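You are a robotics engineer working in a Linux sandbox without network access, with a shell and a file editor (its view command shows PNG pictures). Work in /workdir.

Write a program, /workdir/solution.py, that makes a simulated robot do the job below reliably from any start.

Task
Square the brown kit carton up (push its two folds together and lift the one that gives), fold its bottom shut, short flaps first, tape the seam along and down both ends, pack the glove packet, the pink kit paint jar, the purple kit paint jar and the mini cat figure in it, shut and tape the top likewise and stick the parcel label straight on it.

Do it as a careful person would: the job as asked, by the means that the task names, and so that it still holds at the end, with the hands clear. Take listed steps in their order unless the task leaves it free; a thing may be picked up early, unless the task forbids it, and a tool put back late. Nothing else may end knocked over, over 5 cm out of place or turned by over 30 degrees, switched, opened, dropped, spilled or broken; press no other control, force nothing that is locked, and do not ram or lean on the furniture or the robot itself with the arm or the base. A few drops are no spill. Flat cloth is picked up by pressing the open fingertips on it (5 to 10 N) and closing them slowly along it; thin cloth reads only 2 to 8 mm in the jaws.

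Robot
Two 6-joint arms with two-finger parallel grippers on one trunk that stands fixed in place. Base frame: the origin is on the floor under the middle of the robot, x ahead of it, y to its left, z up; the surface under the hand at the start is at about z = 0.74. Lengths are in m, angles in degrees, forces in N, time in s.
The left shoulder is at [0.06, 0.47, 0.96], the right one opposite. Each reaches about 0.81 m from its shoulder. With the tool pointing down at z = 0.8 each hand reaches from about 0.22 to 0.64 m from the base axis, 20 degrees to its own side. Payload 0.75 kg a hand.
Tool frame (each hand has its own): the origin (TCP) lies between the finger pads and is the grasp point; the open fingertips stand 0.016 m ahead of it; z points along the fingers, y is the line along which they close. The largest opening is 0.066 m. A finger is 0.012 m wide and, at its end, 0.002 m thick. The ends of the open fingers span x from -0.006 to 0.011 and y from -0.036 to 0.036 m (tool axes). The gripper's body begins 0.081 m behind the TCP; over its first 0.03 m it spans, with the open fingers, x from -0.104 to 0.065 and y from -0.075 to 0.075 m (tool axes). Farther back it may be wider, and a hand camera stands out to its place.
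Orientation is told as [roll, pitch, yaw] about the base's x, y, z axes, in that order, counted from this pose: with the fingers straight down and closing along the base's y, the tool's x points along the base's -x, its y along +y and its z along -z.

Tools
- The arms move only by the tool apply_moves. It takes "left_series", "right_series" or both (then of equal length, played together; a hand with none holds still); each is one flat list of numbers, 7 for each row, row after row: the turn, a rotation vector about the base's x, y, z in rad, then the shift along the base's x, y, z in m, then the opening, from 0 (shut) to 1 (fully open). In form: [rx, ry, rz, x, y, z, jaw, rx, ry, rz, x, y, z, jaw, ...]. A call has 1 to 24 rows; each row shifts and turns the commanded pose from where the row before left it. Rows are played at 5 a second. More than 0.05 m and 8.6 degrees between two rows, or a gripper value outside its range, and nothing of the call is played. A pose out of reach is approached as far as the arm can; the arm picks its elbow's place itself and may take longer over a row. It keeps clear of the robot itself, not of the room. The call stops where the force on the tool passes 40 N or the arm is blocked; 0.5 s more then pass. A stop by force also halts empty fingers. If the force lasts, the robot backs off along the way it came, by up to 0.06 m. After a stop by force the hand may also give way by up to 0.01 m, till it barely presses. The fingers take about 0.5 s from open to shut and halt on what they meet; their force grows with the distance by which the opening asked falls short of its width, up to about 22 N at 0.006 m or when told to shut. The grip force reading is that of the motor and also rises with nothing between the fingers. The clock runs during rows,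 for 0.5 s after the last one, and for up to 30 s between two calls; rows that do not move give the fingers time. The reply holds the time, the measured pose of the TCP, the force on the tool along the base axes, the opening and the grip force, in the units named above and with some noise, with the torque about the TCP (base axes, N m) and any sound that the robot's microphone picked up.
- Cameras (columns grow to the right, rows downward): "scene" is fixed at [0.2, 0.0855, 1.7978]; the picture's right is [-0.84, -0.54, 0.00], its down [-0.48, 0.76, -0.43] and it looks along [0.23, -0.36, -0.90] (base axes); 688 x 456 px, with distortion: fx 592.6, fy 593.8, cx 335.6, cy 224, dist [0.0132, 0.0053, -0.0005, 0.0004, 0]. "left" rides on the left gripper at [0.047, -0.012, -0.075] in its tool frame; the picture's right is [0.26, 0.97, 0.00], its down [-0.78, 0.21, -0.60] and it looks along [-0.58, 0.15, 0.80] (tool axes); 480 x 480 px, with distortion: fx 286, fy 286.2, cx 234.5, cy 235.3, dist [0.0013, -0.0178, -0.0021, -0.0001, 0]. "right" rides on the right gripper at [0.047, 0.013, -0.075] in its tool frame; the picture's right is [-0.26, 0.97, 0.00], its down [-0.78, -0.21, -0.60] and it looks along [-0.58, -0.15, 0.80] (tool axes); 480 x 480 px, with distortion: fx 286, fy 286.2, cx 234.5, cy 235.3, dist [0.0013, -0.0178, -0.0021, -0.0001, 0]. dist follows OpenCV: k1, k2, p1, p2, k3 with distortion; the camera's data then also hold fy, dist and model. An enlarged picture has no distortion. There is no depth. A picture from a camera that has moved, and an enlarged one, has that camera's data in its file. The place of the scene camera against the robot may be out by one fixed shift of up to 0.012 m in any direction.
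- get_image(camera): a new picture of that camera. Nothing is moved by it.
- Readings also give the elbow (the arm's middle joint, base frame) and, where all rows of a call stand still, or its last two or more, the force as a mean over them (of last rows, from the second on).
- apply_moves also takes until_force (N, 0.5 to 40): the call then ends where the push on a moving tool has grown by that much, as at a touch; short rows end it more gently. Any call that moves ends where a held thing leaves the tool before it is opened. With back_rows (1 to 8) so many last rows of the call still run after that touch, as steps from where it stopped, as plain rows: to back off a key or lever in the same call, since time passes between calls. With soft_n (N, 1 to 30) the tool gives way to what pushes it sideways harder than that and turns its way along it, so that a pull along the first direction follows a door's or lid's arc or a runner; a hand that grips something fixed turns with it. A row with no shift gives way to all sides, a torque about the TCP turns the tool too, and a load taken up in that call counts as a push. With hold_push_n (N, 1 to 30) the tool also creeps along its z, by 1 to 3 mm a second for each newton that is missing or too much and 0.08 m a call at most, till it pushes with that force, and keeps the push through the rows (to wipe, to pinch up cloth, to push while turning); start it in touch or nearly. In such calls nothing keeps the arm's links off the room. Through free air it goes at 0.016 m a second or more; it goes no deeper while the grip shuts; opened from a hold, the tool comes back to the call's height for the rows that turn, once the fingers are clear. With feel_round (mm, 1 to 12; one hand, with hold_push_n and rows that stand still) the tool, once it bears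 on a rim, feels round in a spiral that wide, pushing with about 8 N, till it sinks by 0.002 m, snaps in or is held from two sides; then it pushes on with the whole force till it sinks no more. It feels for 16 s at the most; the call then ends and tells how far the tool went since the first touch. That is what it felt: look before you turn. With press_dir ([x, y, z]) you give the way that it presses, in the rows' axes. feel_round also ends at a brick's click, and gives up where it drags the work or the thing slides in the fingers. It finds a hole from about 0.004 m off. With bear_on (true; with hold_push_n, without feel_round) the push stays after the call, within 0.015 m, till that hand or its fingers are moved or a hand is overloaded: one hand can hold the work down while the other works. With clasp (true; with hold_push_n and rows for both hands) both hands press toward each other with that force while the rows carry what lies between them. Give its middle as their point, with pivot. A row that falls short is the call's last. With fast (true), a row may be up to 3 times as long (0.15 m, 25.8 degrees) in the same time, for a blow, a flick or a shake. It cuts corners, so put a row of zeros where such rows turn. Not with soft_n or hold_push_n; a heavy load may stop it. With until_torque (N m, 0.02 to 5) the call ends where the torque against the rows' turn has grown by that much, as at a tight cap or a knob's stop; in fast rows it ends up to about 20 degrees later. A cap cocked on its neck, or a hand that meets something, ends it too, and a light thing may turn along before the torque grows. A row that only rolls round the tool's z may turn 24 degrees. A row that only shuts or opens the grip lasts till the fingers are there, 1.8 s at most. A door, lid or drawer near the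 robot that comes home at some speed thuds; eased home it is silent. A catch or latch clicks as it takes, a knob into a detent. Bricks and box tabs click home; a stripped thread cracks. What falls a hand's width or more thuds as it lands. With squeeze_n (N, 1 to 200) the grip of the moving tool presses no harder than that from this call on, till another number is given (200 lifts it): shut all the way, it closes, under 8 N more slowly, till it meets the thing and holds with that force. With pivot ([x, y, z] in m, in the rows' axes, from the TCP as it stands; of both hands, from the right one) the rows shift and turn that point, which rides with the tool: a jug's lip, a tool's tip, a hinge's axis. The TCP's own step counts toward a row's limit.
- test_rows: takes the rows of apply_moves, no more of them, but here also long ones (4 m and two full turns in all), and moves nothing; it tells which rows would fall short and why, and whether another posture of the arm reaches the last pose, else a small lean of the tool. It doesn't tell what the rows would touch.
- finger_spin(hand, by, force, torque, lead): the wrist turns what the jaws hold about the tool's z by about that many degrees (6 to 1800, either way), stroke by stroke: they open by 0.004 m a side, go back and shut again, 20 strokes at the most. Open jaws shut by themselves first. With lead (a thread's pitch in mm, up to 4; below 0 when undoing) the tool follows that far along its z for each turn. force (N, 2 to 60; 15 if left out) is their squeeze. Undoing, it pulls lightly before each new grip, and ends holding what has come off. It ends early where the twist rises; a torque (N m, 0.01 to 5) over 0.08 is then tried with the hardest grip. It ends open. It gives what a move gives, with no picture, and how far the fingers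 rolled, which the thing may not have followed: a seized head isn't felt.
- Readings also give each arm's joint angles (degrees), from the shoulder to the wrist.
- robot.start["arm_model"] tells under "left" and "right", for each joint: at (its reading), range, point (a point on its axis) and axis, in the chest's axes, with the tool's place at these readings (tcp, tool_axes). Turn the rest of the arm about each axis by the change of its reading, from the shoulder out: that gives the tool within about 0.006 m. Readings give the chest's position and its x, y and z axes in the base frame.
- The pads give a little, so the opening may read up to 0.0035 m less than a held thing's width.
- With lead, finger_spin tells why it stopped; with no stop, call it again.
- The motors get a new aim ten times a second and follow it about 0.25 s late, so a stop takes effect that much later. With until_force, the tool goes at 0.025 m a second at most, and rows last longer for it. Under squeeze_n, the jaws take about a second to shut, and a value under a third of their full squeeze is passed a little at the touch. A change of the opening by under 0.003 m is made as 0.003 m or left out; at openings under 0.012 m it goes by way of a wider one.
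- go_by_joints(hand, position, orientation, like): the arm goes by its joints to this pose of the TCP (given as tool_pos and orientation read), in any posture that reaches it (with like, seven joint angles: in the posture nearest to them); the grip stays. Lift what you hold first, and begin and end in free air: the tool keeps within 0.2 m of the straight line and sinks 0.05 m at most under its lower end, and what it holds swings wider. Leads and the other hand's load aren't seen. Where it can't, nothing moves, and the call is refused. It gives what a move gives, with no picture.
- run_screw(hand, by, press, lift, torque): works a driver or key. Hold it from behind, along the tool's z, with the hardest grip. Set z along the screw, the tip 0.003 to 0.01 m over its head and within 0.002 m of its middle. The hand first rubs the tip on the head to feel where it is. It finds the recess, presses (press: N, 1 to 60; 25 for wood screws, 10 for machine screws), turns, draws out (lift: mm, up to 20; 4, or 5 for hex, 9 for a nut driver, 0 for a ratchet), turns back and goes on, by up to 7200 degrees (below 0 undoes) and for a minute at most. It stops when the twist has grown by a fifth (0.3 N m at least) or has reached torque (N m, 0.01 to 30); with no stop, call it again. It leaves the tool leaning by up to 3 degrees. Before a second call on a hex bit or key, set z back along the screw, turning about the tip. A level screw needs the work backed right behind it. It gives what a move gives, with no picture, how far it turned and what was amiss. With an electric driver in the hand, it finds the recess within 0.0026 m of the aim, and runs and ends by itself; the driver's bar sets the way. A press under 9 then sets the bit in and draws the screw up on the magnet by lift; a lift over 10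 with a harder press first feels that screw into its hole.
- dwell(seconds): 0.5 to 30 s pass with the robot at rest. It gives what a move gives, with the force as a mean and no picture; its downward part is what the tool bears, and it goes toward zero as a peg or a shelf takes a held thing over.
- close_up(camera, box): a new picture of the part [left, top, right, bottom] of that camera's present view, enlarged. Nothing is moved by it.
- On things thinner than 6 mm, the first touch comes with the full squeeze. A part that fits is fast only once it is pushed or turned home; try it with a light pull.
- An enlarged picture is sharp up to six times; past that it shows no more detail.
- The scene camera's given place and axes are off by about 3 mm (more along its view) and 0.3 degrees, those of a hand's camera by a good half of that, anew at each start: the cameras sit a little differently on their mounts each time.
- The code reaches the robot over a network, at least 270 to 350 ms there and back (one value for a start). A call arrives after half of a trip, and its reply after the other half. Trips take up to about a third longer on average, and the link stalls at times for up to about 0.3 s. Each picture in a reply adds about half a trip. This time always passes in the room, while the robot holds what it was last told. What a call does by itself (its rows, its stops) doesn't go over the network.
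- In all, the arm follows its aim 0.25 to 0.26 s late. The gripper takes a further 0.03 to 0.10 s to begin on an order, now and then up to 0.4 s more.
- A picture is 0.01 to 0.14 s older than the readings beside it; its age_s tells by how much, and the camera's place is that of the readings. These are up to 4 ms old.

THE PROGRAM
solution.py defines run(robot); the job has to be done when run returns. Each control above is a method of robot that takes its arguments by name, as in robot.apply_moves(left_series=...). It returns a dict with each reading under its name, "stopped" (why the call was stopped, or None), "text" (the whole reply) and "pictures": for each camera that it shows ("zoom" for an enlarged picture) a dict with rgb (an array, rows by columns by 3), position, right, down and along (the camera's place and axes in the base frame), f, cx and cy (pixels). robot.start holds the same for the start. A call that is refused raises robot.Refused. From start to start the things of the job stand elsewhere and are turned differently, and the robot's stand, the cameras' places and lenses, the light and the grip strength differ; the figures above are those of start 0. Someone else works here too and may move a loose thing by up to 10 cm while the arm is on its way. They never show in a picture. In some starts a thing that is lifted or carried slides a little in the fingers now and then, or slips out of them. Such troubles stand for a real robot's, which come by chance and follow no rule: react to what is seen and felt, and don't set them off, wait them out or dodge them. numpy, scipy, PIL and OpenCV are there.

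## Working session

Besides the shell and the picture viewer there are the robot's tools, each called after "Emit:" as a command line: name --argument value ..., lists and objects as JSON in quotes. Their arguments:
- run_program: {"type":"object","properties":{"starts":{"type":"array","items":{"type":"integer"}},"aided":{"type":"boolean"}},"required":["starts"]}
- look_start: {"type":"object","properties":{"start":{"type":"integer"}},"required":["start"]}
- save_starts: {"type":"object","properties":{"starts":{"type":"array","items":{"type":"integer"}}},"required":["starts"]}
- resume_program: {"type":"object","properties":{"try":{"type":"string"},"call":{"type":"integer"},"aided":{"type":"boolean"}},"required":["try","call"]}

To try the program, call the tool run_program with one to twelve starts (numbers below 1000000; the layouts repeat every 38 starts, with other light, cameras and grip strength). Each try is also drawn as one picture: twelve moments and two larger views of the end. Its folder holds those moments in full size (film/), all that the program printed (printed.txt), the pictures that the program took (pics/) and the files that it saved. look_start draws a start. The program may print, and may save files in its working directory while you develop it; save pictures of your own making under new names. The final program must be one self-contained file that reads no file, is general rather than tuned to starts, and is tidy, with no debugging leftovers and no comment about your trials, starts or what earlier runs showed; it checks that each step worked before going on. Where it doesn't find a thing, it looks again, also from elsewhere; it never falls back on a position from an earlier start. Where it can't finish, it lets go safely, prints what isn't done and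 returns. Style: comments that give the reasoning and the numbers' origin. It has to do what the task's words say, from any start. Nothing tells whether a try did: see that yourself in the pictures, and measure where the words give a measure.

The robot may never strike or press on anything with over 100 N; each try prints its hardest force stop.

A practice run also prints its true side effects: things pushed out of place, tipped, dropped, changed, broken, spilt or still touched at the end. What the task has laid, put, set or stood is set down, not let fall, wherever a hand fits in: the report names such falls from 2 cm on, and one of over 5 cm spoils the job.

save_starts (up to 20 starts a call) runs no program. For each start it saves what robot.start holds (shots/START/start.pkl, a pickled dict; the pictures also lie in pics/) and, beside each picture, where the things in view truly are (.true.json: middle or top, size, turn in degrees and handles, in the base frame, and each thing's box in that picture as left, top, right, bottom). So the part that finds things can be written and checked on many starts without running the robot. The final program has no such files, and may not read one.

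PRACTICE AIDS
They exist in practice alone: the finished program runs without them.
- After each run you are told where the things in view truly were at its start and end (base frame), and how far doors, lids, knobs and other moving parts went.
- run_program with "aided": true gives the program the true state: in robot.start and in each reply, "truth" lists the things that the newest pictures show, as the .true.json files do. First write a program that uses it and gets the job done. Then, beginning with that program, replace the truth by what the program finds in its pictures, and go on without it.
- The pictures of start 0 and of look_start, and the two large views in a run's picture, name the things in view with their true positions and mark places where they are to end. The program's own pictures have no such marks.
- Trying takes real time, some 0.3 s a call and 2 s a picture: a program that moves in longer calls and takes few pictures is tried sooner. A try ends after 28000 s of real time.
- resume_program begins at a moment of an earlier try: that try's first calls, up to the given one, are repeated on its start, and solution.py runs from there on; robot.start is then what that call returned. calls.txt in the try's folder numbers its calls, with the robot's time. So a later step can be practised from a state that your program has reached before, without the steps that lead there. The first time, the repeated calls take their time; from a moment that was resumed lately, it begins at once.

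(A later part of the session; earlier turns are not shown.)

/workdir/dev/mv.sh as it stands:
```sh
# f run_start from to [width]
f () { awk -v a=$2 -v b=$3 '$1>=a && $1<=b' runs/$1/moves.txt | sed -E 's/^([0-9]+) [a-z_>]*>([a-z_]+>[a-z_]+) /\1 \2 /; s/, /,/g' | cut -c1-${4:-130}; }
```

View /workdir/v/a.png

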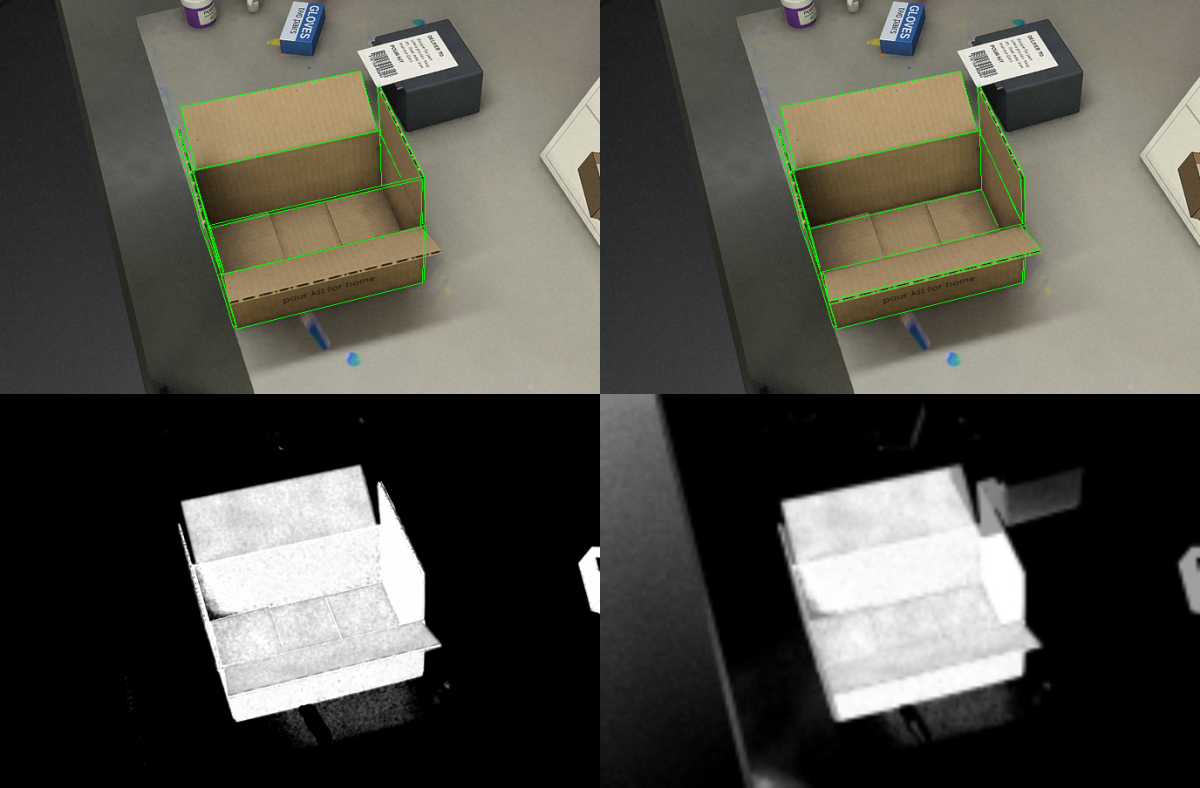

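```bash
cd /workdir && cat src/i_tape.py; sed -n '/seal_top\|^8[6-9][0-9] \|^9[0-9][0-9] \|^1[0-9][0-9][0-9] /p' runs/118_start15/log.txt | cut -c1-200
```

```text
# ---------------------------------------------------------------- taping
# The gun's frame lies in the middle of its roll: x points to its head, and z is up as it lies
# on the table. Its measures are from close-ups. The fingers lean by 45 degrees, so that a
# longer part of their pads bears on the handle and the gun doesn't droop. The hand's camera is
# toward the roll: that way the wrist can turn the gun from one end of the carton to the other.

ROLLER, ROLLER_RADIUS, HANDLE = vec(0.105, -0.06, 0), 0.012, 0.022
GUN_HOLD = tool((-0.083, -0.0245, -0.01), X - Z, -Y)
RING = np.array([[cos(a), sin(a), 0] for a in range(0, 360, 12)])
GUN_POINTS = np.vstack([ring + z * Z for z in (-0.029, 0, 0.029) for ring in (0.054 * RING, ROLLER + 0.012 * RING[::3])]
                       + [np.linspace((-0.06, y, z), (-0.187, y, z), 10) for y in (-0.035, -0.012) for z in (-0.015, 0.015)]
                       + [np.linspace((0.04, -0.01, z), (0.094, -0.033, z), 5) for z in (-0.029, 0.029)])
# The faces that the tape runs over: where the roller's axle is at the end's upper edge or the
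# seam's middle, the way along the face, and its outward normal.
END = -(LENGTH / 2 + BOARD + ROLLER_RADIUS) * X, Z, -X
SEAM = (BOARD + ROLLER_RADIUS) * Z, X, Z
# The loose tape between the roll and the roller, 48 mm wide, and the table on either side of it.
LOOSE_TAPE = [('orange', weight, np.vstack([np.linspace((0.07, -0.003, z), (0.11, -0.048, z), 15) for z in np.r_[zs, -zs]]))
              for weight, zs in ((1, np.arange(0.001, 0.024, 0.002)), (-1, np.arange(0.025, 0.04, 0.002)))]
UPRIGHT_GUN = 80  # at this slope the fingers are right over the roller


class Taper(Packer):
    gun_home = None  # where the gun has to go back to, while it is away from there

    def within_wrist(self, place):
        """The wrist has its stop where the gun points straight away from the shoulder. Such a gun
        is gripped a few degrees askew, and the jaws turn it to the pose that is given back."""
        def reached(place):
            track = [self.right.joints_for(shifted(place @ GUN_HOLD, rise * Z), 0.005) for rise in (0.08, -0.005)]
            return all(q is not None and abs(q[3]) < 172 for q in track) and abs(track[0][3] - track[1][3]) < 90

        places = [turned(place, Z, turn, at(place, GUN_HOLD[:3, 3])) for turn in sorted(range(-12, 13), key=abs)]
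        return next(filter(reached, places), place)

    def take_gun(self):
        if GUN not in self.places:  # it has slipped out of the fingers
            self.places[GUN] = self.gun_lost
            self.find_again(GUN)
        for _ in range(5):
            self.travel('right', shifted(self.within_wrist(self.places[GUN]) @ GUN_HOLD, 0.07 * Z), self.around([GUN]), 0.05)
            self.settle('right')
            if self.check_place('right', GUN) is None:
                continue
            place = self.within_wrist(self.places[GUN])
            T = place @ GUN_HOLD
            q = self.right.joints_for(T, 0.005)
            if q is None or abs(q[3] - self.right.aim[3]) > 90:  # the wrist has to go round the other way
                continue
            self.move({'right': shifted(T, 0.05 * Z)})
            self.settle('right')
            if self.descend('right', T):
                self.grip('right', 0.028, rest=1)
                self.grip('right', 0, rest=3, squeeze_n=200)
                if self.shift('right', 0.08 * Z) and abs(self.right.width - HANDLE) < 0.004:
                    del self.places[GUN]
                    self.hold = turned(GUN_HOLD, Y, -3)
                    self.gun_home = place if self.gun_home is None else self.gun_home
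                    self.right.load = at(inv(GUN_HOLD), GUN_POINTS)
                    return
                self.move({'right': T}, speed=0.05)
            self.grip('right', 0.05, rest=2)
            self.move({'right': shifted(T, 0.08 * Z)})
        raise Trouble('the tape gun cannot be picked up')

    def sight_gun(self):
        """The gun droops in the jaws by 1 to 6 degrees as it is lifted, and each degree takes its
        roller 3 mm aside. Held at the far end, it mostly shows that to the scene camera."""
        view = self.look_down(at(self.right.tcp @ inv(self.hold), ROLLER), 0.12)
        holds = [turned(GUN_HOLD, Y, droop) for droop in np.arange(-20, 10, 0.25)]
        scores = [likeness([view], LOOSE_TAPE, self.right.tcp @ inv(hold))[0] for hold in holds]
        if max(scores) > 0.5:
            self.hold = holds[np.argmax(scores)]
            self.right.load = at(inv(self.hold), GUN_POINTS)
        return max(scores)

    def check_gun(self):
        if self.right.width < 0.015:
            self.right.load = np.zeros((0, 3))
            place = self.right.tcp @ inv(self.hold)
            self.gun_lost = standing(*place[:2, 3], self.gun_home[2, 3], heading(place[:3, 0]))
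            raise Trouble('the tape gun has slipped out of the fingers')

    def return_gun(self):
        T = self.gun_home @ self.hold
        self.travel('right', shifted(T, 0.07 * Z), self.around())
        self.check_gun()
        self.settle('right')
        self.move({'right': shifted(T, 0.012 * Z)}, speed=0.05)
        self.lower(['right'], 3, 0.012)
        self.grip('right', 0.05, rest=2)
        self.right.load = np.zeros((0, 3))
        self.places[GUN], self.gun_home = self.gun_home, None
        self.shift('right', 0.07 * Z)

    def move_gun(self, place):
        self.gun_home = self.within_wrist(place)
        self.insist(lambda: (self.take_gun(), self.return_gun()), lambda: self.gun_home is None, 'the tape gun cannot be moved')

    def withdraw(self):
        if len(self.right.load) and self.gun_home is not None:
            self.move({'right': shifted(self.right.tcp, 0.06 * Z)}, speed=0.06)
            self.let_go('left')
            self.go_home('left')
            self.return_gun()
        super().withdraw()

    def hold_seam(self):
        """Presses both long flaps shut near their near end, with one finger on each."""
        box, axes = self.box, self.box.frame[:3, :3]

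        def tips(angle):
            return box.on_flap('left', angle, 0.058, -0.06), box.on_flap('right', angle, 0.058, 0.06)

        def place(lean, sign, angle, rise=0.0):
            return fingers(np.mean(tips(angle), 0) + rise * Z, -axes @ (Z + X * tan(lean)), sign * axes @ Y)

        way = self.best('left', lambda *way: [place(*way, 50, 0.03), place(*way, 90)],
                        product((30, 40, 46), (1, -1)), self.around(SIDES), 0.05)
        self.travel('left', place(*way, 50, 0.03), self.around(), 0.064)
        self.settle('left')
        for angle, rise in ((53, 0), (65, 0), (78, 0), (90, 0), (90, -0.015)):
            self.move({'left': place(*way, angle, rise)}, speed=0.05, jaws={'left': norm(np.subtract(*tips(angle))) - 0.002})
        box.flaps.update(left=90, right=90)

    def gun_on(self, face, along, slope, off=0.0):
        """The tool's pose with the roller that far along a face and off it; slope is the angle by
        which the handle rises from the direction of the near end."""
        origin, way, out = face
        handle = X * cos(slope) + Z * sin(slope)
        R = np.column_stack([-handle, np.cross(handle, Y), Y])
        return self.box.frame @ pose(origin + way * along + out * off - R @ ROLLER, R) @ self.hold

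    def roll(self, face, along, slope, off):
        """Goes there, makes up for the lag along the face and gives the sounds that were heard."""
        T = self.gun_on(face, along, slope, off)
        if face is SEAM:  # pressed down, the gun leans aside by a third as much, unseen by the motors
            T = shifted(T, self.box.frame[:3, 1] * min(off, 0) / 3)
        self.move({'right': shifted(T, self.extra)}, speed=0.06)
        self.check_gun()
        self.short = at(T @ inv(self.hold), ROLLER) - at(self.right.tcp @ inv(self.hold), ROLLER)
        out = self.box.frame[:3, :3] @ face[2]
        self.extra = self.extra + 0.6 * (self.short - out * (out @ self.short) * (off < 0.01))
        self.extra *= min(1, 0.015 / max(norm(self.extra), 1e-9))
        sounds, self.heard = self.heard, []
        return sounds

    def tape_up(self, slope):
        """Tapes up the end, which takes three rips, and round its edge. The gun yields downward
        under the push, by about as much as it is pressed, so the stroke may have to go on high."""
        for press in (0.018, 0.023, 0.028):
            rips = 0
            self.roll(END, -0.052, slope, 0.015)
            for along in np.arange(-0.052, press + 0.01, 0.007):
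                for sound in self.roll(END, along, slope, -press):
                    rips = rips + 1 if sound == 'rip' else 0
                if rips >= 3:
                    self.roll(END, along + 0.02, slope, -press)
                    self.roll(END, along + 0.048, slope, -0.008)
                    return
            self.roll(END, 0.045, slope, 0.02)
        raise Trouble('the tape does not stick to the end of the carton')

    def tape_seam(self, start, end):
        """Rolls along with the hand held 10 mm off its aim, which is 5 to 15 N. Where the tape snaps
        or stays silent, it goes back and presses harder; such a patch has a snap of its own."""
        for patch, bearing in enumerate((0.01, 0.012, 0.014)):
            good, press = start, bearing - 0.002
            for along in np.r_[start, np.linspace(start, end, int((end - start) / 0.009) + 2)]:
                sounds = self.roll(SEAM, along, UPRIGHT_GUN, -press)
                press = np.clip(press + 0.7 * (bearing + self.short[2]), bearing - 0.005, bearing + 0.006)
                if along > good + 0.04 or 'snap' in sounds and not (patch and along < start + 0.01):
                    break
                good = along if sounds else good
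            else:
                return
            start = max(good - 0.035, -0.108)
            self.shift('right', 0.028 * Z)
            self.roll(SEAM, start, UPRIGHT_GUN, 0.012)
        raise Trouble('the tape does not stick to the seam')

    def tape(self):
        """Lays one strip up the far end and along the seam. Its way is checked by ear: it rips once
        for each 2 cm that stick, and snaps where it starts anew after a gap."""
        def room(slope):
            path = [self.gun_on(END, along, slope) for along in (0.02, -0.055)]
            return self.rate('right', [path], self.things(), self.right.width, [self.homes['left']], 0.012)[0]

        # The flatter the gun points at the wall, the less the push turns it in the jaws.
        slope, self.extra = max((142, 135, 128, 121), key=room), np.zeros(3)
        self.travel('right', self.gun_on(END, -0.052, slope, 0.025), self.around())
        self.check_gun()
        self.settle('right')
        self.sight_gun()
        self.hold_seam()
        self.heard = []
        self.tape_up(slope)
        self.roll(SEAM, -0.1, 110, 0.025)
        self.roll(SEAM, -0.099, UPRIGHT_GUN, 0.012)
        self.tape_seam(-0.099, -0.01)
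        # The tape and the roller now hold the flaps, and the left hand can give up the seam.
        self.back_off('left', by=0.05)
        self.go_home('left')
        self.tape_seam(-0.01, 0.1)
        self.shift('right', 0.045 * Z)  # the blade cuts the tape as the gun leaves

    def seam_taped(self):
        """On the tape the board looks lighter or redder than beside it, by 0.15 or more in all; a
        seam that has sprung open looks darker by as much."""
        def band(*ys):
            points = [[(x, sign * y, BOARD) for x in np.linspace(-0.1, 0.08, 90)] for y in ys for sign in (1, -1)]
            colours, seen = self.overview.look_up(self.overview.colours, at(self.box.frame, np.array(points)))
            return (colours @ (1, 2, 0)).reshape(4, 9, 10).mean((0, 2)), seen.reshape(4, 9, 10).min((0, 2)) > 0.5

        (on, seen), (beside, seen_too) = band(0.013, 0.017), band(0.032, 0.036)
        steps = (on - beside)[seen & seen_too]
        if (steps < -0.08).sum() > len(steps) / 2:
            self.box.flaps.update(left=53, right=53)
        return (steps < 0.03).sum() <= 1
862 shut_top [365,-119] h126.9 sk-2.6 n94 f90 l-56 r-58
914 seal [367,-120] h128.4 sk-2.6 n94 f90 l46 r50
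924 sight 0.76 droop 3.5 true 3.6
976 tape  F -52,-38 snap-31,-31,-17,4,24 S -81,-63,-46,-19,-10,15,32,49,66,83 | lat,rot [-4, 0] [3, 5]
988 tape_end [365,-120] h128.4 sk-2.6 n94 f90 l90 r90
1005 place_box [360,-115] h23.4 sk-2.6 n90 f94 l90 r90 n~96 moved[-2,0],-5
1019 place_box [356,-114] h115.8 sk-2.6 n90 f94 l90 r90 n~96 moved[-6,1],-8
1033 sight 0.79 droop 2.5 true 3.7
1085 tape  F -52 snap-38,-38,-24,-3 S -99,-81,-63,-46,-28,-10,7,24,41,58,83,100 | lat,rot [-5, 0] [0, 4]
1087 !!  row 7 (right ): the held thing left the tool seal>tape_end>insist>return_gun>travel
1088 RETRY Trying again, as the tape gun has slipped out of the fingers. step>return_gun>check_gun
1094 tape_end [356,-115] h115.6 sk-2.6 n90 f94 l90 r90 n~96
1104 AGAIN tape gun [600, -533, 769] [10, 0, -11]
1109 check tape ok [-3, 8, -4]
1118 check tape ok [-18, -2, 0]
1129 check tape ok [-24, -2, 0]
1143 check tape None [20, 7, -10]
1145 check tape ok [7, 27, 0]
1150 RETRY Trying again, as the tape gun cannot be picked up. step>take_gun
1154 tape_end [356,-115] h115.6 sk-2.6 n90 f94 l90 r90 n~96
1157 check tape ok [10, 10, -7]
1164 check tape ok [14, 12, -9]
1171 check tape ok [9, 2, -9]
1178 check tape ok [10, 2, -9]
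1187 check tape ok [9, 2, -9]
1191 RETRY Trying again, as the tape gun cannot be picked up. step>take_gun
1195 tape_end [356,-115] h115.6 sk-2.6 n90 f94 l90 r90 n~96
1198 check tape ok [-3, 7, -3]
1206 check tape ok [-19, -3, 1]
1218 check tape ok [-31, 1, 5]
1232 check tape ok [-30, -5, 4]
1248 check tape ok [-32, -5, 6]
1257 RETRY Trying again, as the tape gun cannot be picked up. step>take_gun
1261 tape_end [356,-115] h115.6 sk-2.6 n90 f94 l90 r90 n~96
TROUBLE seal_top Trouble('the tape does not hold') seal_top>seal>tape_end>insist 
```

View /workdir/runs/118_start15/film.png

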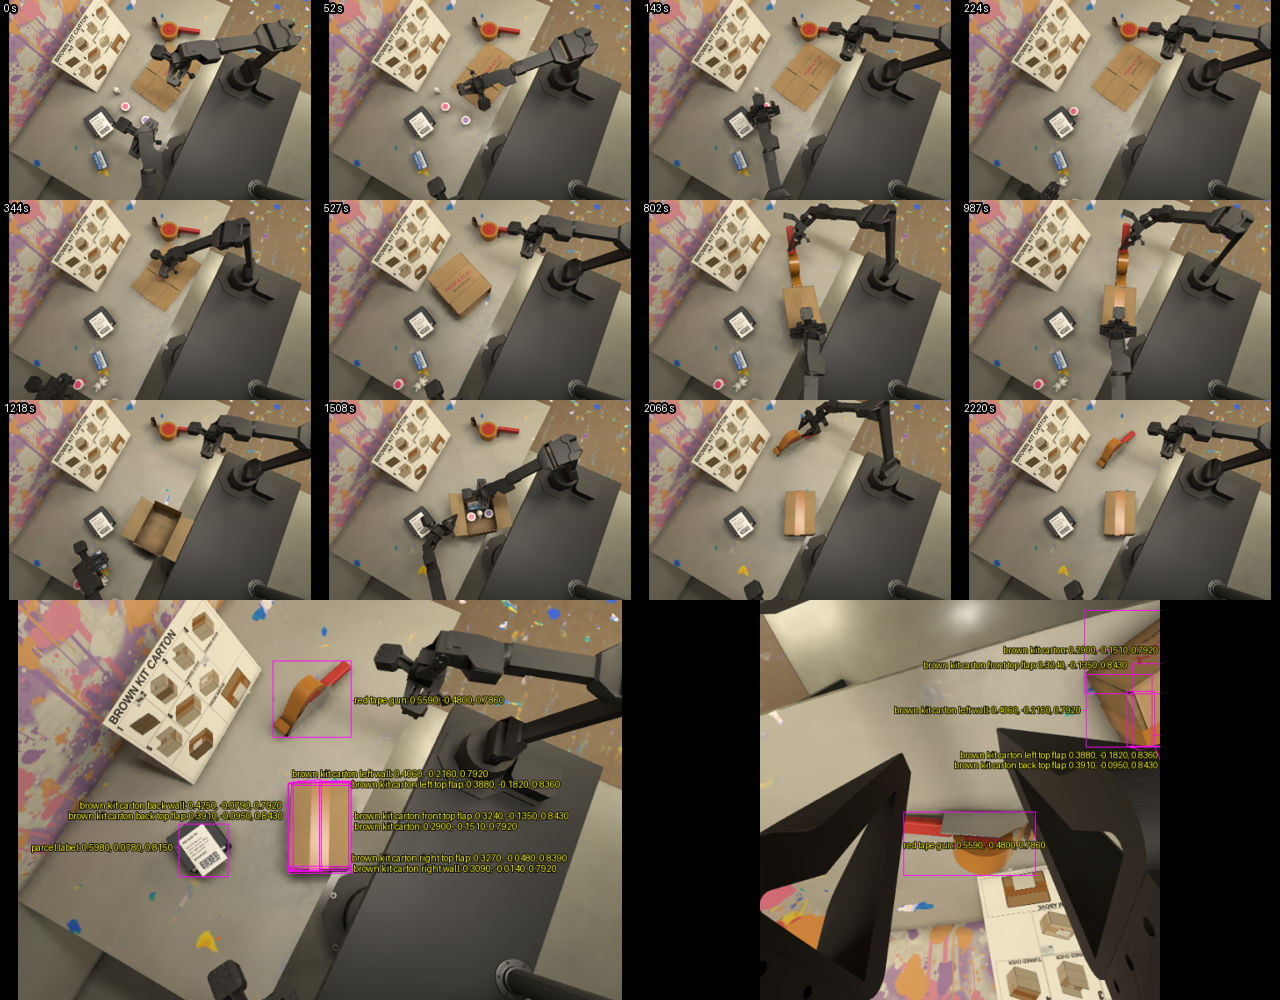

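```bash
cd /workdir && grep -H 'left the tool' runs/1[01]*/log.txt | sed -E 's/runs\///; s/\/log.txt//; s/!!  row//; s/: the held thing left the tool//' | cut -c1-150; echo; ls -d runs/11[3-8]* | wc -l; cat src/e_eyes.py
```

```text
107_start1:85  1 (left ) clear_table>carry>pick>grip
108_start0:108  16 (right ) clear_table>carry>travel
109_start0:367  1 (right ) seal>tape_end>insist>take_gun
109_start0:433  4 (right ) seal>tape_end>insist>return_gun>travel
111_start36:73  8 (left ) clear_table>carry>travel
113_start28:598  1 (left ) fill>pack>carry>travel
113_start28:778  3 (left ) seal>insist>fold_long>bend>travel
113_start30:46  5 (left ) make_room>clear_table>carry>travel
113_start5:751  3 (left ) seal>insist>fold_long>bend>travel
116_start10:642  3 (left ) fill>pack>carry>pick>shift
116_start19:715  3 (left ) fill>pack>carry>pick>shift
116_start19:840  3 (left ) seal>insist>fold_long>bend>travel
116_start19:1000  3 (right ) seal>tape_end>insist>take_gun>shift
116_start22:790  3 (left ) seal>insist>fold_long>bend>travel
116_start22:824  5 (right ) seal>tape_end>insist>tape>travel
116_start26:729  4 (left ) seal>insist>fold_long>bend>travel
116_start27:864  3 (left ) seal>insist>fold_long>bend>travel
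116_start30:549  18 (right ) seal>tape_end>insist>return_gun>travel
116_start30:874  3 (left ) seal>insist>fold_long>bend>travel
116_start33:490  3 (right ) seal>tape_end>insist>take_gun>shift
116_start36:58  4 (left ) make_room>clear_table>carry>pick>shift
116_start36:610  9 (left ) fill>pack>carry>travel
118_start15:84  6 (left ) make_room>clear_table>carry>travel
118_start15:122  11 (left ) make_room>clear_table>carry>travel
118_start15:1087  7 (right ) seal>tape_end>insist>return_gun>travel
118_start18:841  1 (right ) seal>tape_end>insist>take_gun
118_start18:1050  11 (right ) seal>tape_end>insist>return_gun>travel

50
# ---------------------------------------------------------------- finding things

PACKET, PINK, PURPLE, CAT = 'glove packet', 'pink jar', 'purple jar', 'cat figure'
FEEDER, EMPTY, GUN, LEAFLET = 'label feeder', 'empty feeder', 'tape gun', 'leaflet'
SIZES = {PACKET: (0.09, 0.048, 0.026), PINK: (0.048, 0.048, 0.05), PURPLE: (0.048, 0.048, 0.05), CAT: (0.048, 0.031, 0.077),
         FEEDER: (0.12, 0.145, 0.077), EMPTY: (0.12, 0.145, 0.077), GUN: (0.31, 0.13, 0.06), LEAFLET: (0.1, 0.43, 0.29)}
# Where these boxes lie in their things' frames, if not at the origin. The leaflet leans back.
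MIDDLES = {FEEDER: pose((0, 0.014, -0.0375)), EMPTY: pose((0, 0.014, -0.0375)), GUN: pose((-0.035, -0.009, 0)),
           LEAFLET: pose((0.087, 0, 0.125), rot(Y, 15))}
JAR = [(1, ring(0, 0.0158, 0.025)), (-0.8, ring(0.0162, 0.022, 0.025))]
# For each thing: the height of its frame, the turns to try, and its pattern, measured in close-ups.
# The feeder's frame is that of the label, which juts out toward -y. The gun's is its roll's,
# and the leaflet's is in the middle of its foot.
LOOKS = {
    PINK: (0.025, [0], [('pink', *patch) for patch in JAR]),
    PURPLE: (0.025, [0], [('purple', *patch) for patch in JAR]),
    PACKET: (0.013, range(0, 360, 10), [('blue', 0.8, border(-0.045, 0.045, 0, 0.024, 0.013, -0.004, 0.002)),
                                        ('blue', -0.6, border(-0.045, 0.045, -0.024, 0, 0.013, -0.004, 0.002)),
                                        ('light', 0.5, border(-0.045, 0.045, -0.024, 0, 0.013, -0.004, 0.002)),
                                        ('light', -0.5, border(-0.045, 0.045, -0.024, 0, 0.013, 0.004, 0.002))]),
    FEEDER: (0.075, range(0, 360, 6), [('light', 1, border(-0.038, 0.038, -0.057, 0.057, 0, -0.005, 0.0025)),
                                       ('light', -0.7, border(-0.038, 0.038, -0.057, 0.057, 0, 0.005, 0.0025)),
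                                       ('light', -0.3, rectangle(-0.055, 0.055, 0.06, 0.08, 0, 0.005))]),
    EMPTY: (0.075, np.arange(-42, 43, 6), [('dark', weight, border(-0.06, 0.06, -0.0325, 0.0855, z, width))
                                           for weight, z, width in ((0.7, 0, -0.006), (0.3, -0.075, -0.006), (-0.5, 0, 0.006))]),
    GUN: (0.029, range(0, 360, 5), [('red', 0.4, ring(0.026, 0.037, 0.025, 0.003)), ('orange', 0.3, ring(0.039, 0.05, 0.025, 0.003)),
                                    ('red', 0.4, rectangle(-0.185, -0.07, -0.034, -0.015, 0)),
                                    ('red', -0.2, rectangle(-0.185, -0.07, -0.054, -0.036, 0)),
                                    ('red', -0.2, rectangle(-0.185, -0.07, -0.013, 0.005, 0))]),
    LEAFLET: (0, range(-20, 21, 2), [('white', 1, rectangle(0.002, 0.014, -0.21, 0.21, 0.003, 0.006)),
                                     ('white', -1, rectangle(-0.014, -0.002, -0.21, 0.21, 0, 0.006))])}
# The cat is as grey as the table and shows only by its shape, here in mm: head, body, muzzle,
# ears, arms and legs.
CAT_PARTS = np.array([[(0, 1.5, 17), (18, 14.7, 14.5)], [(0, 0.5, -9), (13.5, 12.5, 14)], [(0, -11.5, 14), (6, 5, 4)]]
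                     + [[(sign * x, 0.5, z), half] for sign in (-1, 1) for x, z, half in (
                         (11.5, 34, (5, 3, 7)), (16.5, -10.5, (6, 5, 10)), (8, -27.5, (5, 8, 10.5)))]) / 1000
CAT_RESTS = [np.eye(3), rot(X, -90)]  # on its feet or on its back; on its face it looks much the same
# The scores from which a match is believed, about midway between true and false ones.
SURE = {PINK: 0.5, PURPLE: 0.5, PACKET: 0.33, FEEDER: 0.4, EMPTY: 0.33, GUN: 0.33, CAT: 0.28, LEAFLET: 0.2}
# Each hand looks from these places (x, y, height) at these spots on the table, with its wrist
# rolled by so much. They differ in all the joints, so that each joint's error shows.
SURVEY = {'left': [((0.27, 0.27, 1.10), (0.42, 0.28), 0), ((0.36, 0.27, 1.09), (0.54, 0.14), 60),
                   ((0.45, 0.17, 1.04), (0.47, -0.12), 60), ((0.42, 0.07, 1.08), (0.52, -0.12), 120),
                   ((0.30, 0.03, 1.02), (0.42, -0.22), -120), ((0.26, 0.12, 1.08), (0.42, -0.04), 0)],
          'right': [((0.30, -0.52, 1.09), (0.47, -0.60), 0), ((0.44, -0.46, 1.06), (0.46, -0.62), 120),
                    ((0.47, -0.42, 1.05), (0.45, -0.20), 60), ((0.42, -0.14, 1.07), (0.52, 0.0), -120),
                    ((0.29, -0.12, 1.05), (0.45, -0.25), 120), ((0.27, -0.33, 1.10), (0.44, -0.22), 0)]}


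def box_points(size):
    x, y, z = np.asarray(size) / 2
    return solid((-z, -x, x, -y, y), (z, -x, x, -y, y), 0.012)


def standing(x, y, z, yaw):
    return pose((x, y, z), rot(Z, yaw))


def toppled(frame):
    return bool(frame[2, 2] < 0.5)


class Eyes(Body):
    def __init__(self, robot):
        super().__init__(robot)
        self.box = None
        self.places = {}  # the frames of the loose things on the table
        self.confirmed = self.front = self.left_edge = None
        self.overhead = View(robot.start['pictures']['scene'])
        self.overhead_fix = np.eye(4)
        self.mounts = {side: inv(arm.read_pose) @ camera_pose(robot.start['pictures'][side])
                       for side, arm in self.arms.items()}
        self.mount_fix = dict.fromkeys(HANDS, np.eye(4))
        self.homes = {side: self.choose_home(side) for side in HANDS}

    def choose_home(self, side):
        """Where the scene camera looks over an arm, that arm waits turned outward."""
        work = np.array(list(product(np.arange(0.26, 0.6, 0.05), np.arange(-0.28, 0.06, 0.05), (TABLE, 0.98))))
        sight = cKDTree(np.linspace(work, self.overhead.T[:3, 3], 50).reshape(-1, 3))

        def clear(T):
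            return min(sight.query(at(T, hand_points(side, OPENING)))[0].min(),
                       sight.query(link_points(side, ik(side, T)))[0].min() - LINK_RADIUS, 0.025)

        turns = (0, 25, 50, 75, 100) if side == 'left' else (0, -25, -50, -75)
        return max((turned(HOME[side], Z, turn, SHOULDER[side]) for turn in turns), key=clear)

    def things(self, without=()):
        return [(frame @ MIDDLES.get(name, np.eye(4)), SIZES[name]) for name, frame in self.places.items() if name not in without]

    def around(self, without=()):
        """The things on the table and the carton as boxes, less the named things and flaps."""
        return self.things(without) + (self.box.parts(without) if self.box else [])

    def aim_camera(self, side, eye, target, roll):
        """The tool's pose for a look at the target, which is kept above the fingers in the picture."""
        along = unit(np.subtract(target, eye))
        outward = unit((np.asarray(eye) - SHOULDER[side]) * vec(1, 1, 0))
        right = unit(np.cross(rot(along, roll) @ (outward + Z), along))
        axes = rot(right, -16) @ np.column_stack([right, np.cross(along, right), along])
        return pose(eye, axes) @ inv(self.mounts[side])

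    def view(self, picture, side=None):
        """A picture with its camera's corrected pose, and with the robot masked out."""
        view = View(picture)
        if side:
            q = ik(side, view.given @ inv(self.mounts[side]))
            view.side, view.q = side, self.arms[side].q if q is None else q
        self.place_camera(view)
        for arm in self.arms.values():
            if arm.side == side:
                for finger in finger_points(arm.width):
                    view.hide(at(arm.true_pose(view.q), finger), 8)
            else:
                view.hide_balls(at(arm.tcp, hand_points(arm.side, arm.width)[::3]), 0.016)
                view.hide_balls(np.vstack([link_points(arm.side, arm.q + arm.zero), SHOULDER[arm.side] - 0.06 * Z]), 0.055)
        view.balance()
        return view

    def place_camera(self, view):
        side = view.side
        view.T = (self.arms[side].true_pose(view.q) @ self.mounts[side] @ self.mount_fix[side] if side
                  else self.overhead_fix @ view.given)

    def look(self, camera):
        return self.view(self.call('get_image', camera=camera)['pictures'][camera], camera if camera in HANDS else None)

    def look_down(self, middle, radius):
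        """An enlarged part of the scene camera's picture."""
        half = self.overhead.K[0, 0] * radius / norm(middle - self.overhead.T[:3, 3]) * vec(1.3, 1)
        corners = np.clip(self.overhead.pixels(middle) + [-half, half], 0, np.subtract(self.overhead.free.shape[::-1], 1))
        return self.view(self.call('close_up', camera='scene', box=corners.astype(int).ravel().tolist())['pictures']['zoom'])

    def go_home(self, *sides):
        for side in sides:
            if norm(self.arms[side].goal - self.homes[side]) > 0.001:
                self.travel(side, self.homes[side], self.around())
            if self.arms[side].lost:
                self.jump(side, self.arms[side].aim)

    def look_round(self, side, stations):
        """Views from those of these stations that the hand has room for."""
        views = []
        for eye, target, roll in stations:
            T = self.aim_camera(side, eye, (*target, TABLE), roll)
            if self.rate(side, [[T]], self.around(), OPENING)[0] > 0.012:
                self.travel(side, T, self.around(), OPENING)
                views.append(self.look(side))
        self.go_home(side)
        return views

    def look_everywhere(self):
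        views = [self.look('scene'), self.look_down(vec(0.45, -0.23, TABLE), 0.25), self.look_down(vec(0.45, 0.17, 0.77), 0.22)]
        return views + [view for side in HANDS for view in self.look_round(side, SURVEY[side])]

    def find_edges(self, views):
        """The table's front and left edges: where the plan of it gets darker along its whole length."""
        light, points = plan(views, 'light', TABLE), grid(TABLE)
        xs, ys = points[:, 0, 0], points[0, :, 1]
        rise = np.median((np.roll(light, -1, 0) - np.roll(light, 1, 0))[:, (ys > -0.7) & (ys < 0.3)], 1)
        fall = np.median((np.roll(light, 1, 1) - np.roll(light, -1, 1))[(xs > 0.35) & (xs < 0.7)], 0)
        self.front = xs[np.argmax(rise * (xs > 0.16) * (xs < 0.33))]
        fall[-1] = 0.05  # where no edge shows, the table goes on beyond the plan
        self.left_edge = ys[np.argmax(fall * (ys > 0.3))]

    def match(self, name, views, near=vec(0.45, 0, 0), radius=1.0, decoys=(), rests=CAT_RESTS[:1]):
        """The score and the frame of a thing's best match within that distance from a point."""
        points = grid(TABLE + 0.03)
        away = lambda point: np.linalg.norm((points - point)[..., :2], axis=-1)
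        x, y = points[..., 0], points[..., 1]
        allowed = (away(near) < radius) & (x > self.front + 0.02) & (y < self.left_edge - 0.015)
        allowed &= x > 0.58 if name == LEAFLET else x < 0.7
        for decoy in decoys:
            allowed &= away(decoy) > 0.03
        if name != CAT:
            height, yaws, pattern = LOOKS[name]
            if name == EMPTY:  # it looks alike from all four sides
                yaws = yaws + heading(self.places[name][:3, 0])
            score = lambda T: likeness(views, pattern, T)[0]
            frame = refine(score, search(views, pattern, TABLE + height, yaws, allowed), 3 * (len(yaws) > 1))
            return score(frame), frame
        # Drawing the cat is slow, so it is only tried where something grey stands up from the table.
        for T, size in self.around([CAT]):
            allowed &= (np.abs(at(inv(T), points)) - np.divide(size, 2))[..., :2].max(-1) > 0.008
        matches = [(0, pose(near))]
        for R in rests:
            parts = np.stack([CAT_PARTS[:, 0] @ R.T, np.abs(CAT_PARTS[:, 1] @ R.T)], 1)
            half = np.abs(R[2]) @ SIZES[CAT] / 2
            relief = (np.prod([plan(views, 'relief', TABLE + k * half) for k in (0.8, 1.17, 1.55)], 0) ** (1 / 3) + 1e-6) * allowed
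            peaks = np.argwhere((relief == ndimage.maximum_filter(relief, 9)) & allowed)
            spots = [(points[i, j], relief[i, j] / relief.max()) for i, j in peaks] if radius > 0.03 else [(near, 1)]
            for spot, share in sorted(spots, key=lambda spot: -spot[1])[:4]:
                score, frame = match_figure(views, parts, vec(*spot[:2], TABLE + half), range(0, 360, 15), 0.032 if toppled(R) else 0.02)
                matches.append((score * (1 + share) / 2, frame @ pose(R=R)))
        return max(matches, key=lambda match: match[0])

    def survey(self):
        """Finds everything, and with it the errors of the arms and cameras."""
        for side in HANDS + HANDS:  # one hand may be in the other's way at first
            if norm(self.arms[side].goal[:3, 3] - self.homes[side][:3, 3]) > 0.001:
                self.jump(side, ik(side, self.homes[side]))
        for _ in range(3):
            views = self.look_everywhere()
            # Only the scene camera is well placed as yet, so its wide picture counts four times.
            flat = search(views[:1] * 3 + views, FLAT, TABLE, range(-150, -29, 5), grid(0)[..., 0] < 0.66)
            if self.calibrate(views[1:], flat):
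                break
        else:
            raise Trouble('the flat carton is not to be seen')
        self.place_camera(views[0])
        self.find_edges(views)
        for name in (LEAFLET, FEEDER, GUN, PINK, PURPLE, PACKET, CAT):
            score, self.places[name] = self.match(name, views)
            if score < SURE[name]:
                self.find_again(name)

    def look_closer(self, name, near):
        side = min(HANDS, key=lambda side: norm(near - SHOULDER[side]))
        back = unit((SHOULDER[side] - near) * vec(1, 1, 0))
        far = max(0.07, norm(near - SHOULDER[side]) - 0.58)
        eyes = [(near + out * rot(Z, aside) @ back, aside) for out in (far, far + 0.09) for aside in (-45, 45)]
        views = [self.look_down(near, 0.15)] + self.look_round(side, [((*eye[:2], 1.05), near[:2], roll) for eye, roll in eyes])
        return self.match(name, views, near, 0.14, rests=CAT_RESTS)

    def find_again(self, name):
        """Looks for a thing from several sides near its last place, and then all over the table."""
        self.go_home(*HANDS)
        matches, views = [self.look_closer(name, self.places[name][:3, 3])], []
        while matches[-1][0] < SURE[name] and len(matches) < 4:
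            views = views or self.look_everywhere()
            guess = self.match(name, views, decoys=[frame[:3, 3] for _, frame in matches], rests=CAT_RESTS)[1]
            matches.append(self.look_closer(name, guess[:3, 3]))
        score, self.places[name] = max(matches, key=lambda match: match[0])
        if score < 0.6 * SURE[name]:
            raise Trouble(f'the {name} is not to be seen')

    def check_place(self, side, name):
        """Looks at a thing from the hand just over it, or else from the scene camera. Gives the move
        from its supposed place to its true one, or None if the way to it has to be planned anew."""
        old = self.places[name]
        view = self.look(side) if side else self.look_down(old[:3, 3], 0.17)
        # Someone may have moved it by 10 cm. One picture doesn't do to find the cat that far off.
        score, frame = max((self.match(name, [view], old[:3, 3], radius, rests=[CAT_RESTS[toppled(old)]])
                            for radius in (0.02, 0.11)[:2 - (name == CAT)]), key=lambda match: match[0])
        if score >= SURE[name]:
            self.places[name] = slid(old, (*(frame - old)[:2, 3], wrap(heading(frame[:3, 0]) - heading(old[:3, 0]), 180)))
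        elif old is not self.confirmed:
            self.find_again(name)
            if norm((self.places[name] - old)[:2, 3]) < 0.01:  # it is there, but shows badly from above
                self.confirmed = self.places[name]
            return None
        return self.places[name] @ inv(old) if norm((self.places[name] - old)[:2, 3]) < 0.025 else None

    def calibrate(self, views, first):
        """Fits the errors of the arms and cameras, so that all views agree on the flat carton's
        edges. The spreads are those that the robot's description gives, in degrees and mm."""
        arm_spread = [0.7, 0.4, 0.4, 2.5, 1.5, 2.5] + [3] * 3 + [0.15] * 3 + [1.5] * 3 + [0.2] * 3
        spread = vec(30, 30, 10, *[8] * 3, *[0.3] * 3, *arm_spread * 2)
        edges, self.box = flat_edges(), Tube(first)

        def adopt(p):
            self.box.frame = slid(first, p[:3] * (0.001, 0.001, 1))
            self.overhead_fix = nudge(p[3:9], self.overhead.given[:3, 3])
            for (side, arm), (zero, base, mount) in zip(self.arms.items(), p[9:].reshape(2, 3, 6)):
                arm.zero, arm.base, self.mount_fix[side] = zero, nudge(base, SHOULDER[side]), nudge(mount)
            for view in views:
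                self.place_camera(view)

        def misses(p):
            adopt(p)
            points = at(self.box.frame, edges[:, 0])
            return [((view.pixels(points[found]) - pixels[found]) * normals[found]).sum(1)
                    for view, (found, pixels, normals) in zip(views, steps)]

        def costs(p):
            # Edges that were mistaken for others weigh little; neighbours share their errors.
            miss, scale = np.concatenate(misses(p)), reach / 5
            return np.r_[np.sign(miss) * scale * np.sqrt(np.log1p((miss / scale) ** 2)) / 2, p / spread]

        p = np.zeros(len(spread))
        images = [tint(view, 'brown') * np.exp(np.minimum(view.colours[..., 0], 0)) for view in views]
        for reach in (40, 25, 12, 5, 3):
            adopt(p)
            steps = [find_steps(view, image, at(self.box.frame, edges), reach, 0.15) for view, image in zip(views, images)]
            p = least_squares(costs, p, x_scale=spread, max_nfev=6).x
        good = [(view.side, (np.abs(miss) < 1).sum()) for view, miss in zip(views, misses(p))]
        return all(sum(count for other, count in good if other == side) > 100 for side in HANDS)
```

```bash
cd /workdir && . dev/mv.sh; f 118_start12 608 636 150; echo; f 118_start9 640 668 150; echo; f 118_start18 252 345 150
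```

```text
608 carry>descend L[-2,-1,3]w45.2 R[-2,1,0]w39.4 [323,-35,844] h89.0 sk-2.6 n1 f8? l-61? r-59
610 pack>carry L[1,1,0]w45.2 R[-2,1,0]w39.4 [323,-35,844] h89.0 sk-2.6 n1 f8? l-61? r-59
612 release>shift L[2,3,-5]w56.2 R[-2,1,0]w39.4 [323,-35,844] h89.0 sk-2.6 n1 f8? l-61? r-59
614 release>shift L[2,1,-4]w65.2 R[-2,1,0]w39.4 [324,-35,844] h89.0 sk-2.6 n1 f0 l-61 r-59
633 carry>pick L[2,2,1]w56.0 R[-2,1,1]w39.4 [324,-35,843] h89.0 sk-2.6 n1 f8? l-61 r-59
635 pick>descend L[-1,0,0]w56.0 R[-2,1,1]w39.4 [324,-35,843] h89.0 sk-2.6 n1 f8? l-61 r-59

642 carry>descend L[0,0,0]w45.1 R[-3,-1,2]w40.4 [316,-35,844] h90.5 sk-2.5 n0 f2? l-61? r-59
643 pack>carry L[-1,0,0]w45.1 R[-3,-1,2]w40.4 [316,-35,844] h90.5 sk-2.5 n0 f2? l-61? r-59
645 release>shift L[-3,4,-6]w56.2 R[-3,-1,2]w40.4 [316,-35,844] h90.5 sk-2.5 n0 f2? l-61? r-59
647 release>shift L[0,1,-2]w65.1 R[-3,-1,3]w40.4 [316,-36,844] h90.5 sk-2.5 n0 f1 l-60 r-59
666 carry>pick L[0,0,0]w55.0 R[-3,-1,3]w40.4 [316,-35,844] h90.5 sk-2.5 n0 f2? l-60 r-59
667 pick>descend L[0,1,-1]w55.0 R[-3,-1,3]w40.4 [316,-35,844] h90.5 sk-2.5 n0 f2? l-60 r-60?

253 place_box>drag L[1,2,-7]w40.3 R[0,-1,-1]w2.3 [357,-116,918] h124.8 sk2.6 n91 f94 l-1 r-1
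255 let_go>back_off L[1,2,-7]w40.3 R[2,-3,1]w40.3 [356,-118,917] h124.8 sk2.6 n91 f94 l-1 r-1
260 fold_long>pinch L[-1,-2,0]w40.3 R[-1,-1,1]w40.3 [356,-117,917] h124.8 sk2.6 n91 f94 l-1 r-1
267 bend>trace L[0,0,0]w2.3 R[-1,1,0]w0.0 [350,-122,927] h125.0 tilt8 sk2.0 n91 f94 l-2 r-1
268 bend>trace L[5,3,0]w2.6 R[-2,2,0]w0.0 [356,-118,927] h124.9 tilt9 sk2.3 n91 f94 l-1 r4
269 bend>trace L[15,9,-2]w2.6 R[-4,3,2]w0.0 [363,-113,926] h124.7 tilt10 sk2.4 n91 f94 l2 r10
270 bend>trace L[27,17,-5]w2.9 R[-7,3,3]w0.0 [367,-110,923] h125.3 tilt9 sk2.5 n91 f94 l3 r20
272 let_go>back_off L[5,2,-8]w40.0 R[-2,1,-1]w0.0 [376,-88,932] h133.6 tilt12 sk0.8 n91 f94 l3 r10
274 let_go>back_off L[5,3,-5]w39.8 R[1,0,0]w40.0 [351,-106,917] h138.7 sk-0.3 n91 f93 l1 r7
280 place_box>pinch L[0,2,-1]w39.8 R[0,0,-1]w40.0 [351,-106,917] h138.7 sk-0.3 n91 f93 l1 r7
282 place_box>drag L[0,3,-1]w39.8 R[0,1,-1]w2.3 [359,-115,917] h125.9 sk0.0 n91 f93 l1 r6
284 let_go>back_off L[0,3,-1]w39.8 R[0,2,-2]w40.3 [359,-115,917] h125.7 sk0.0 n91 f93 l1 r6
291 fold_long>pinch L[2,2,5]w39.8 R[-2,-3,-1]w40.3 [359,-114,917] h125.6 sk0.1 n91 f93 l0 r6
298 bend>trace L[1,2,1]w2.3 R[1,0,1]w0.0 [358,-115,924] h126.0 tilt5 sk0.4 n91 f93 l-4 r6
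299 bend>trace L[5,5,1]w2.3 R[-2,0,1]w0.0 [361,-113,924] h126.7 tilt5 sk1.8 n91 f93 l-3 r8
300 bend>trace L[11,9,3]w2.6 R[-4,-1,1]w0.0 [367,-110,923] h127.3 tilt4 sk2.6 n91 f93 l-1 r16
301 bend>trace L[19,14,3]w2.9 R[-4,-1,2]w0.0 [370,-109,922] h127.7 tilt4 sk2.6 n91 f93 l-0 r29
302 bend>trace L[25,18,3]w3.1 R[-5,-2,1]w0.0 [369,-109,921] h127.8 tilt3 sk2.6 n91 f93 l-0 r49
304 let_go>back_off L[4,3,-4]w40.3 R[-3,0,1]w0.0 [376,-90,923] h134.6 tilt4 sk0.5 n91 f93 l4 r30
306 let_go>back_off L[3,4,-2]w40.0 R[1,-2,0]w40.0 [394,-75,917] h135.2 sk0.5 n91 f93 l1 r22
314 place_box>pinch L[-1,1,-5]w40.0 R[0,-2,-1]w40.0 [394,-75,917] h135.2 sk0.5 n91 f93 l1 r22
316 place_box>drag L[-1,2,-6]w40.0 R[-1,0,-1]w2.3 [358,-113,918] h125.2 sk0.6 n91 f93 l1 r20
318 let_go>back_off L[-1,2,-6]w40.0 R[-3,-2,1]w40.3 [357,-113,917] h125.1 sk0.8 n91 f93 l1 r20
322 fold_long>pinch L[1,-1,2]w40.0 R[-1,-2,1]w40.3 [357,-113,917] h125.1 sk0.8 n91 f93 l1 r20
329 bend>trace L[2,1,-1]w2.3 R[0,0,1]w0.0 [355,-114,924] h125.0 tilt7 sk1.3 n90 f93 l-3 r21
330 bend>trace L[7,4,-1]w2.3 R[0,1,2]w0.0 [358,-111,925] h125.0 tilt7 sk1.6 n90 f93 l-1 r33
331 bend>trace L[13,8,-2]w2.6 R[-2,1,5]w0.0 [361,-109,924] h125.2 tilt7 sk2.1 n90 f93 l-1 r41
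332 bend>trace L[18,12,-3]w2.6 R[-4,1,5]w0.0 [363,-108,922] h125.7 tilt6 sk2.3 n90 f93 l0 r55
333 bend>trace L[14,8,-3]w2.6 R[-3,0,4]w0.0 [352,-117,919] h126.3 sk2.6 n90 f93 l-4 r72
334 bend>trace L[8,3,-2]w2.6 R[-1,0,6]w0.0 [349,-120,917] h126.9 sk2.6 n90 f93 l-6 r80
335 bend>trace L[3,0,-1]w2.6 R[0,0,9]w0.0 [349,-119,918] h126.9 sk2.6 n90 f93 l-6 r89
336 bend>trace L[-1,-1,0]w2.6 R[3,1,8]w0.0 [349,-118,917] h126.6 sk2.3 n90 f93 l-8 r90
337 fold_long>lower L[2,1,-1]w2.6 R[4,2,14]w0.0 [351,-116,917] h126.6 sk2.2 n90 f93 l-8 r90
338 fold_long>lower L[2,1,-1]w2.6 R[4,2,16]w0.0 [351,-116,917] h126.6 sk2.2 n90 f93 l-8 r90
340 let_go>back_off L[1,1,-3]w39.5 R[5,3,17]w0.0 [352,-116,917] h126.7 sk2.2 n91 f93 l-1 r90
345 bend>trace L[1,-2,-5]w0.0 R[4,3,16]w0.0 [352,-116,917] h126.7 sk2.3 n91 f93 l-1 r90
```

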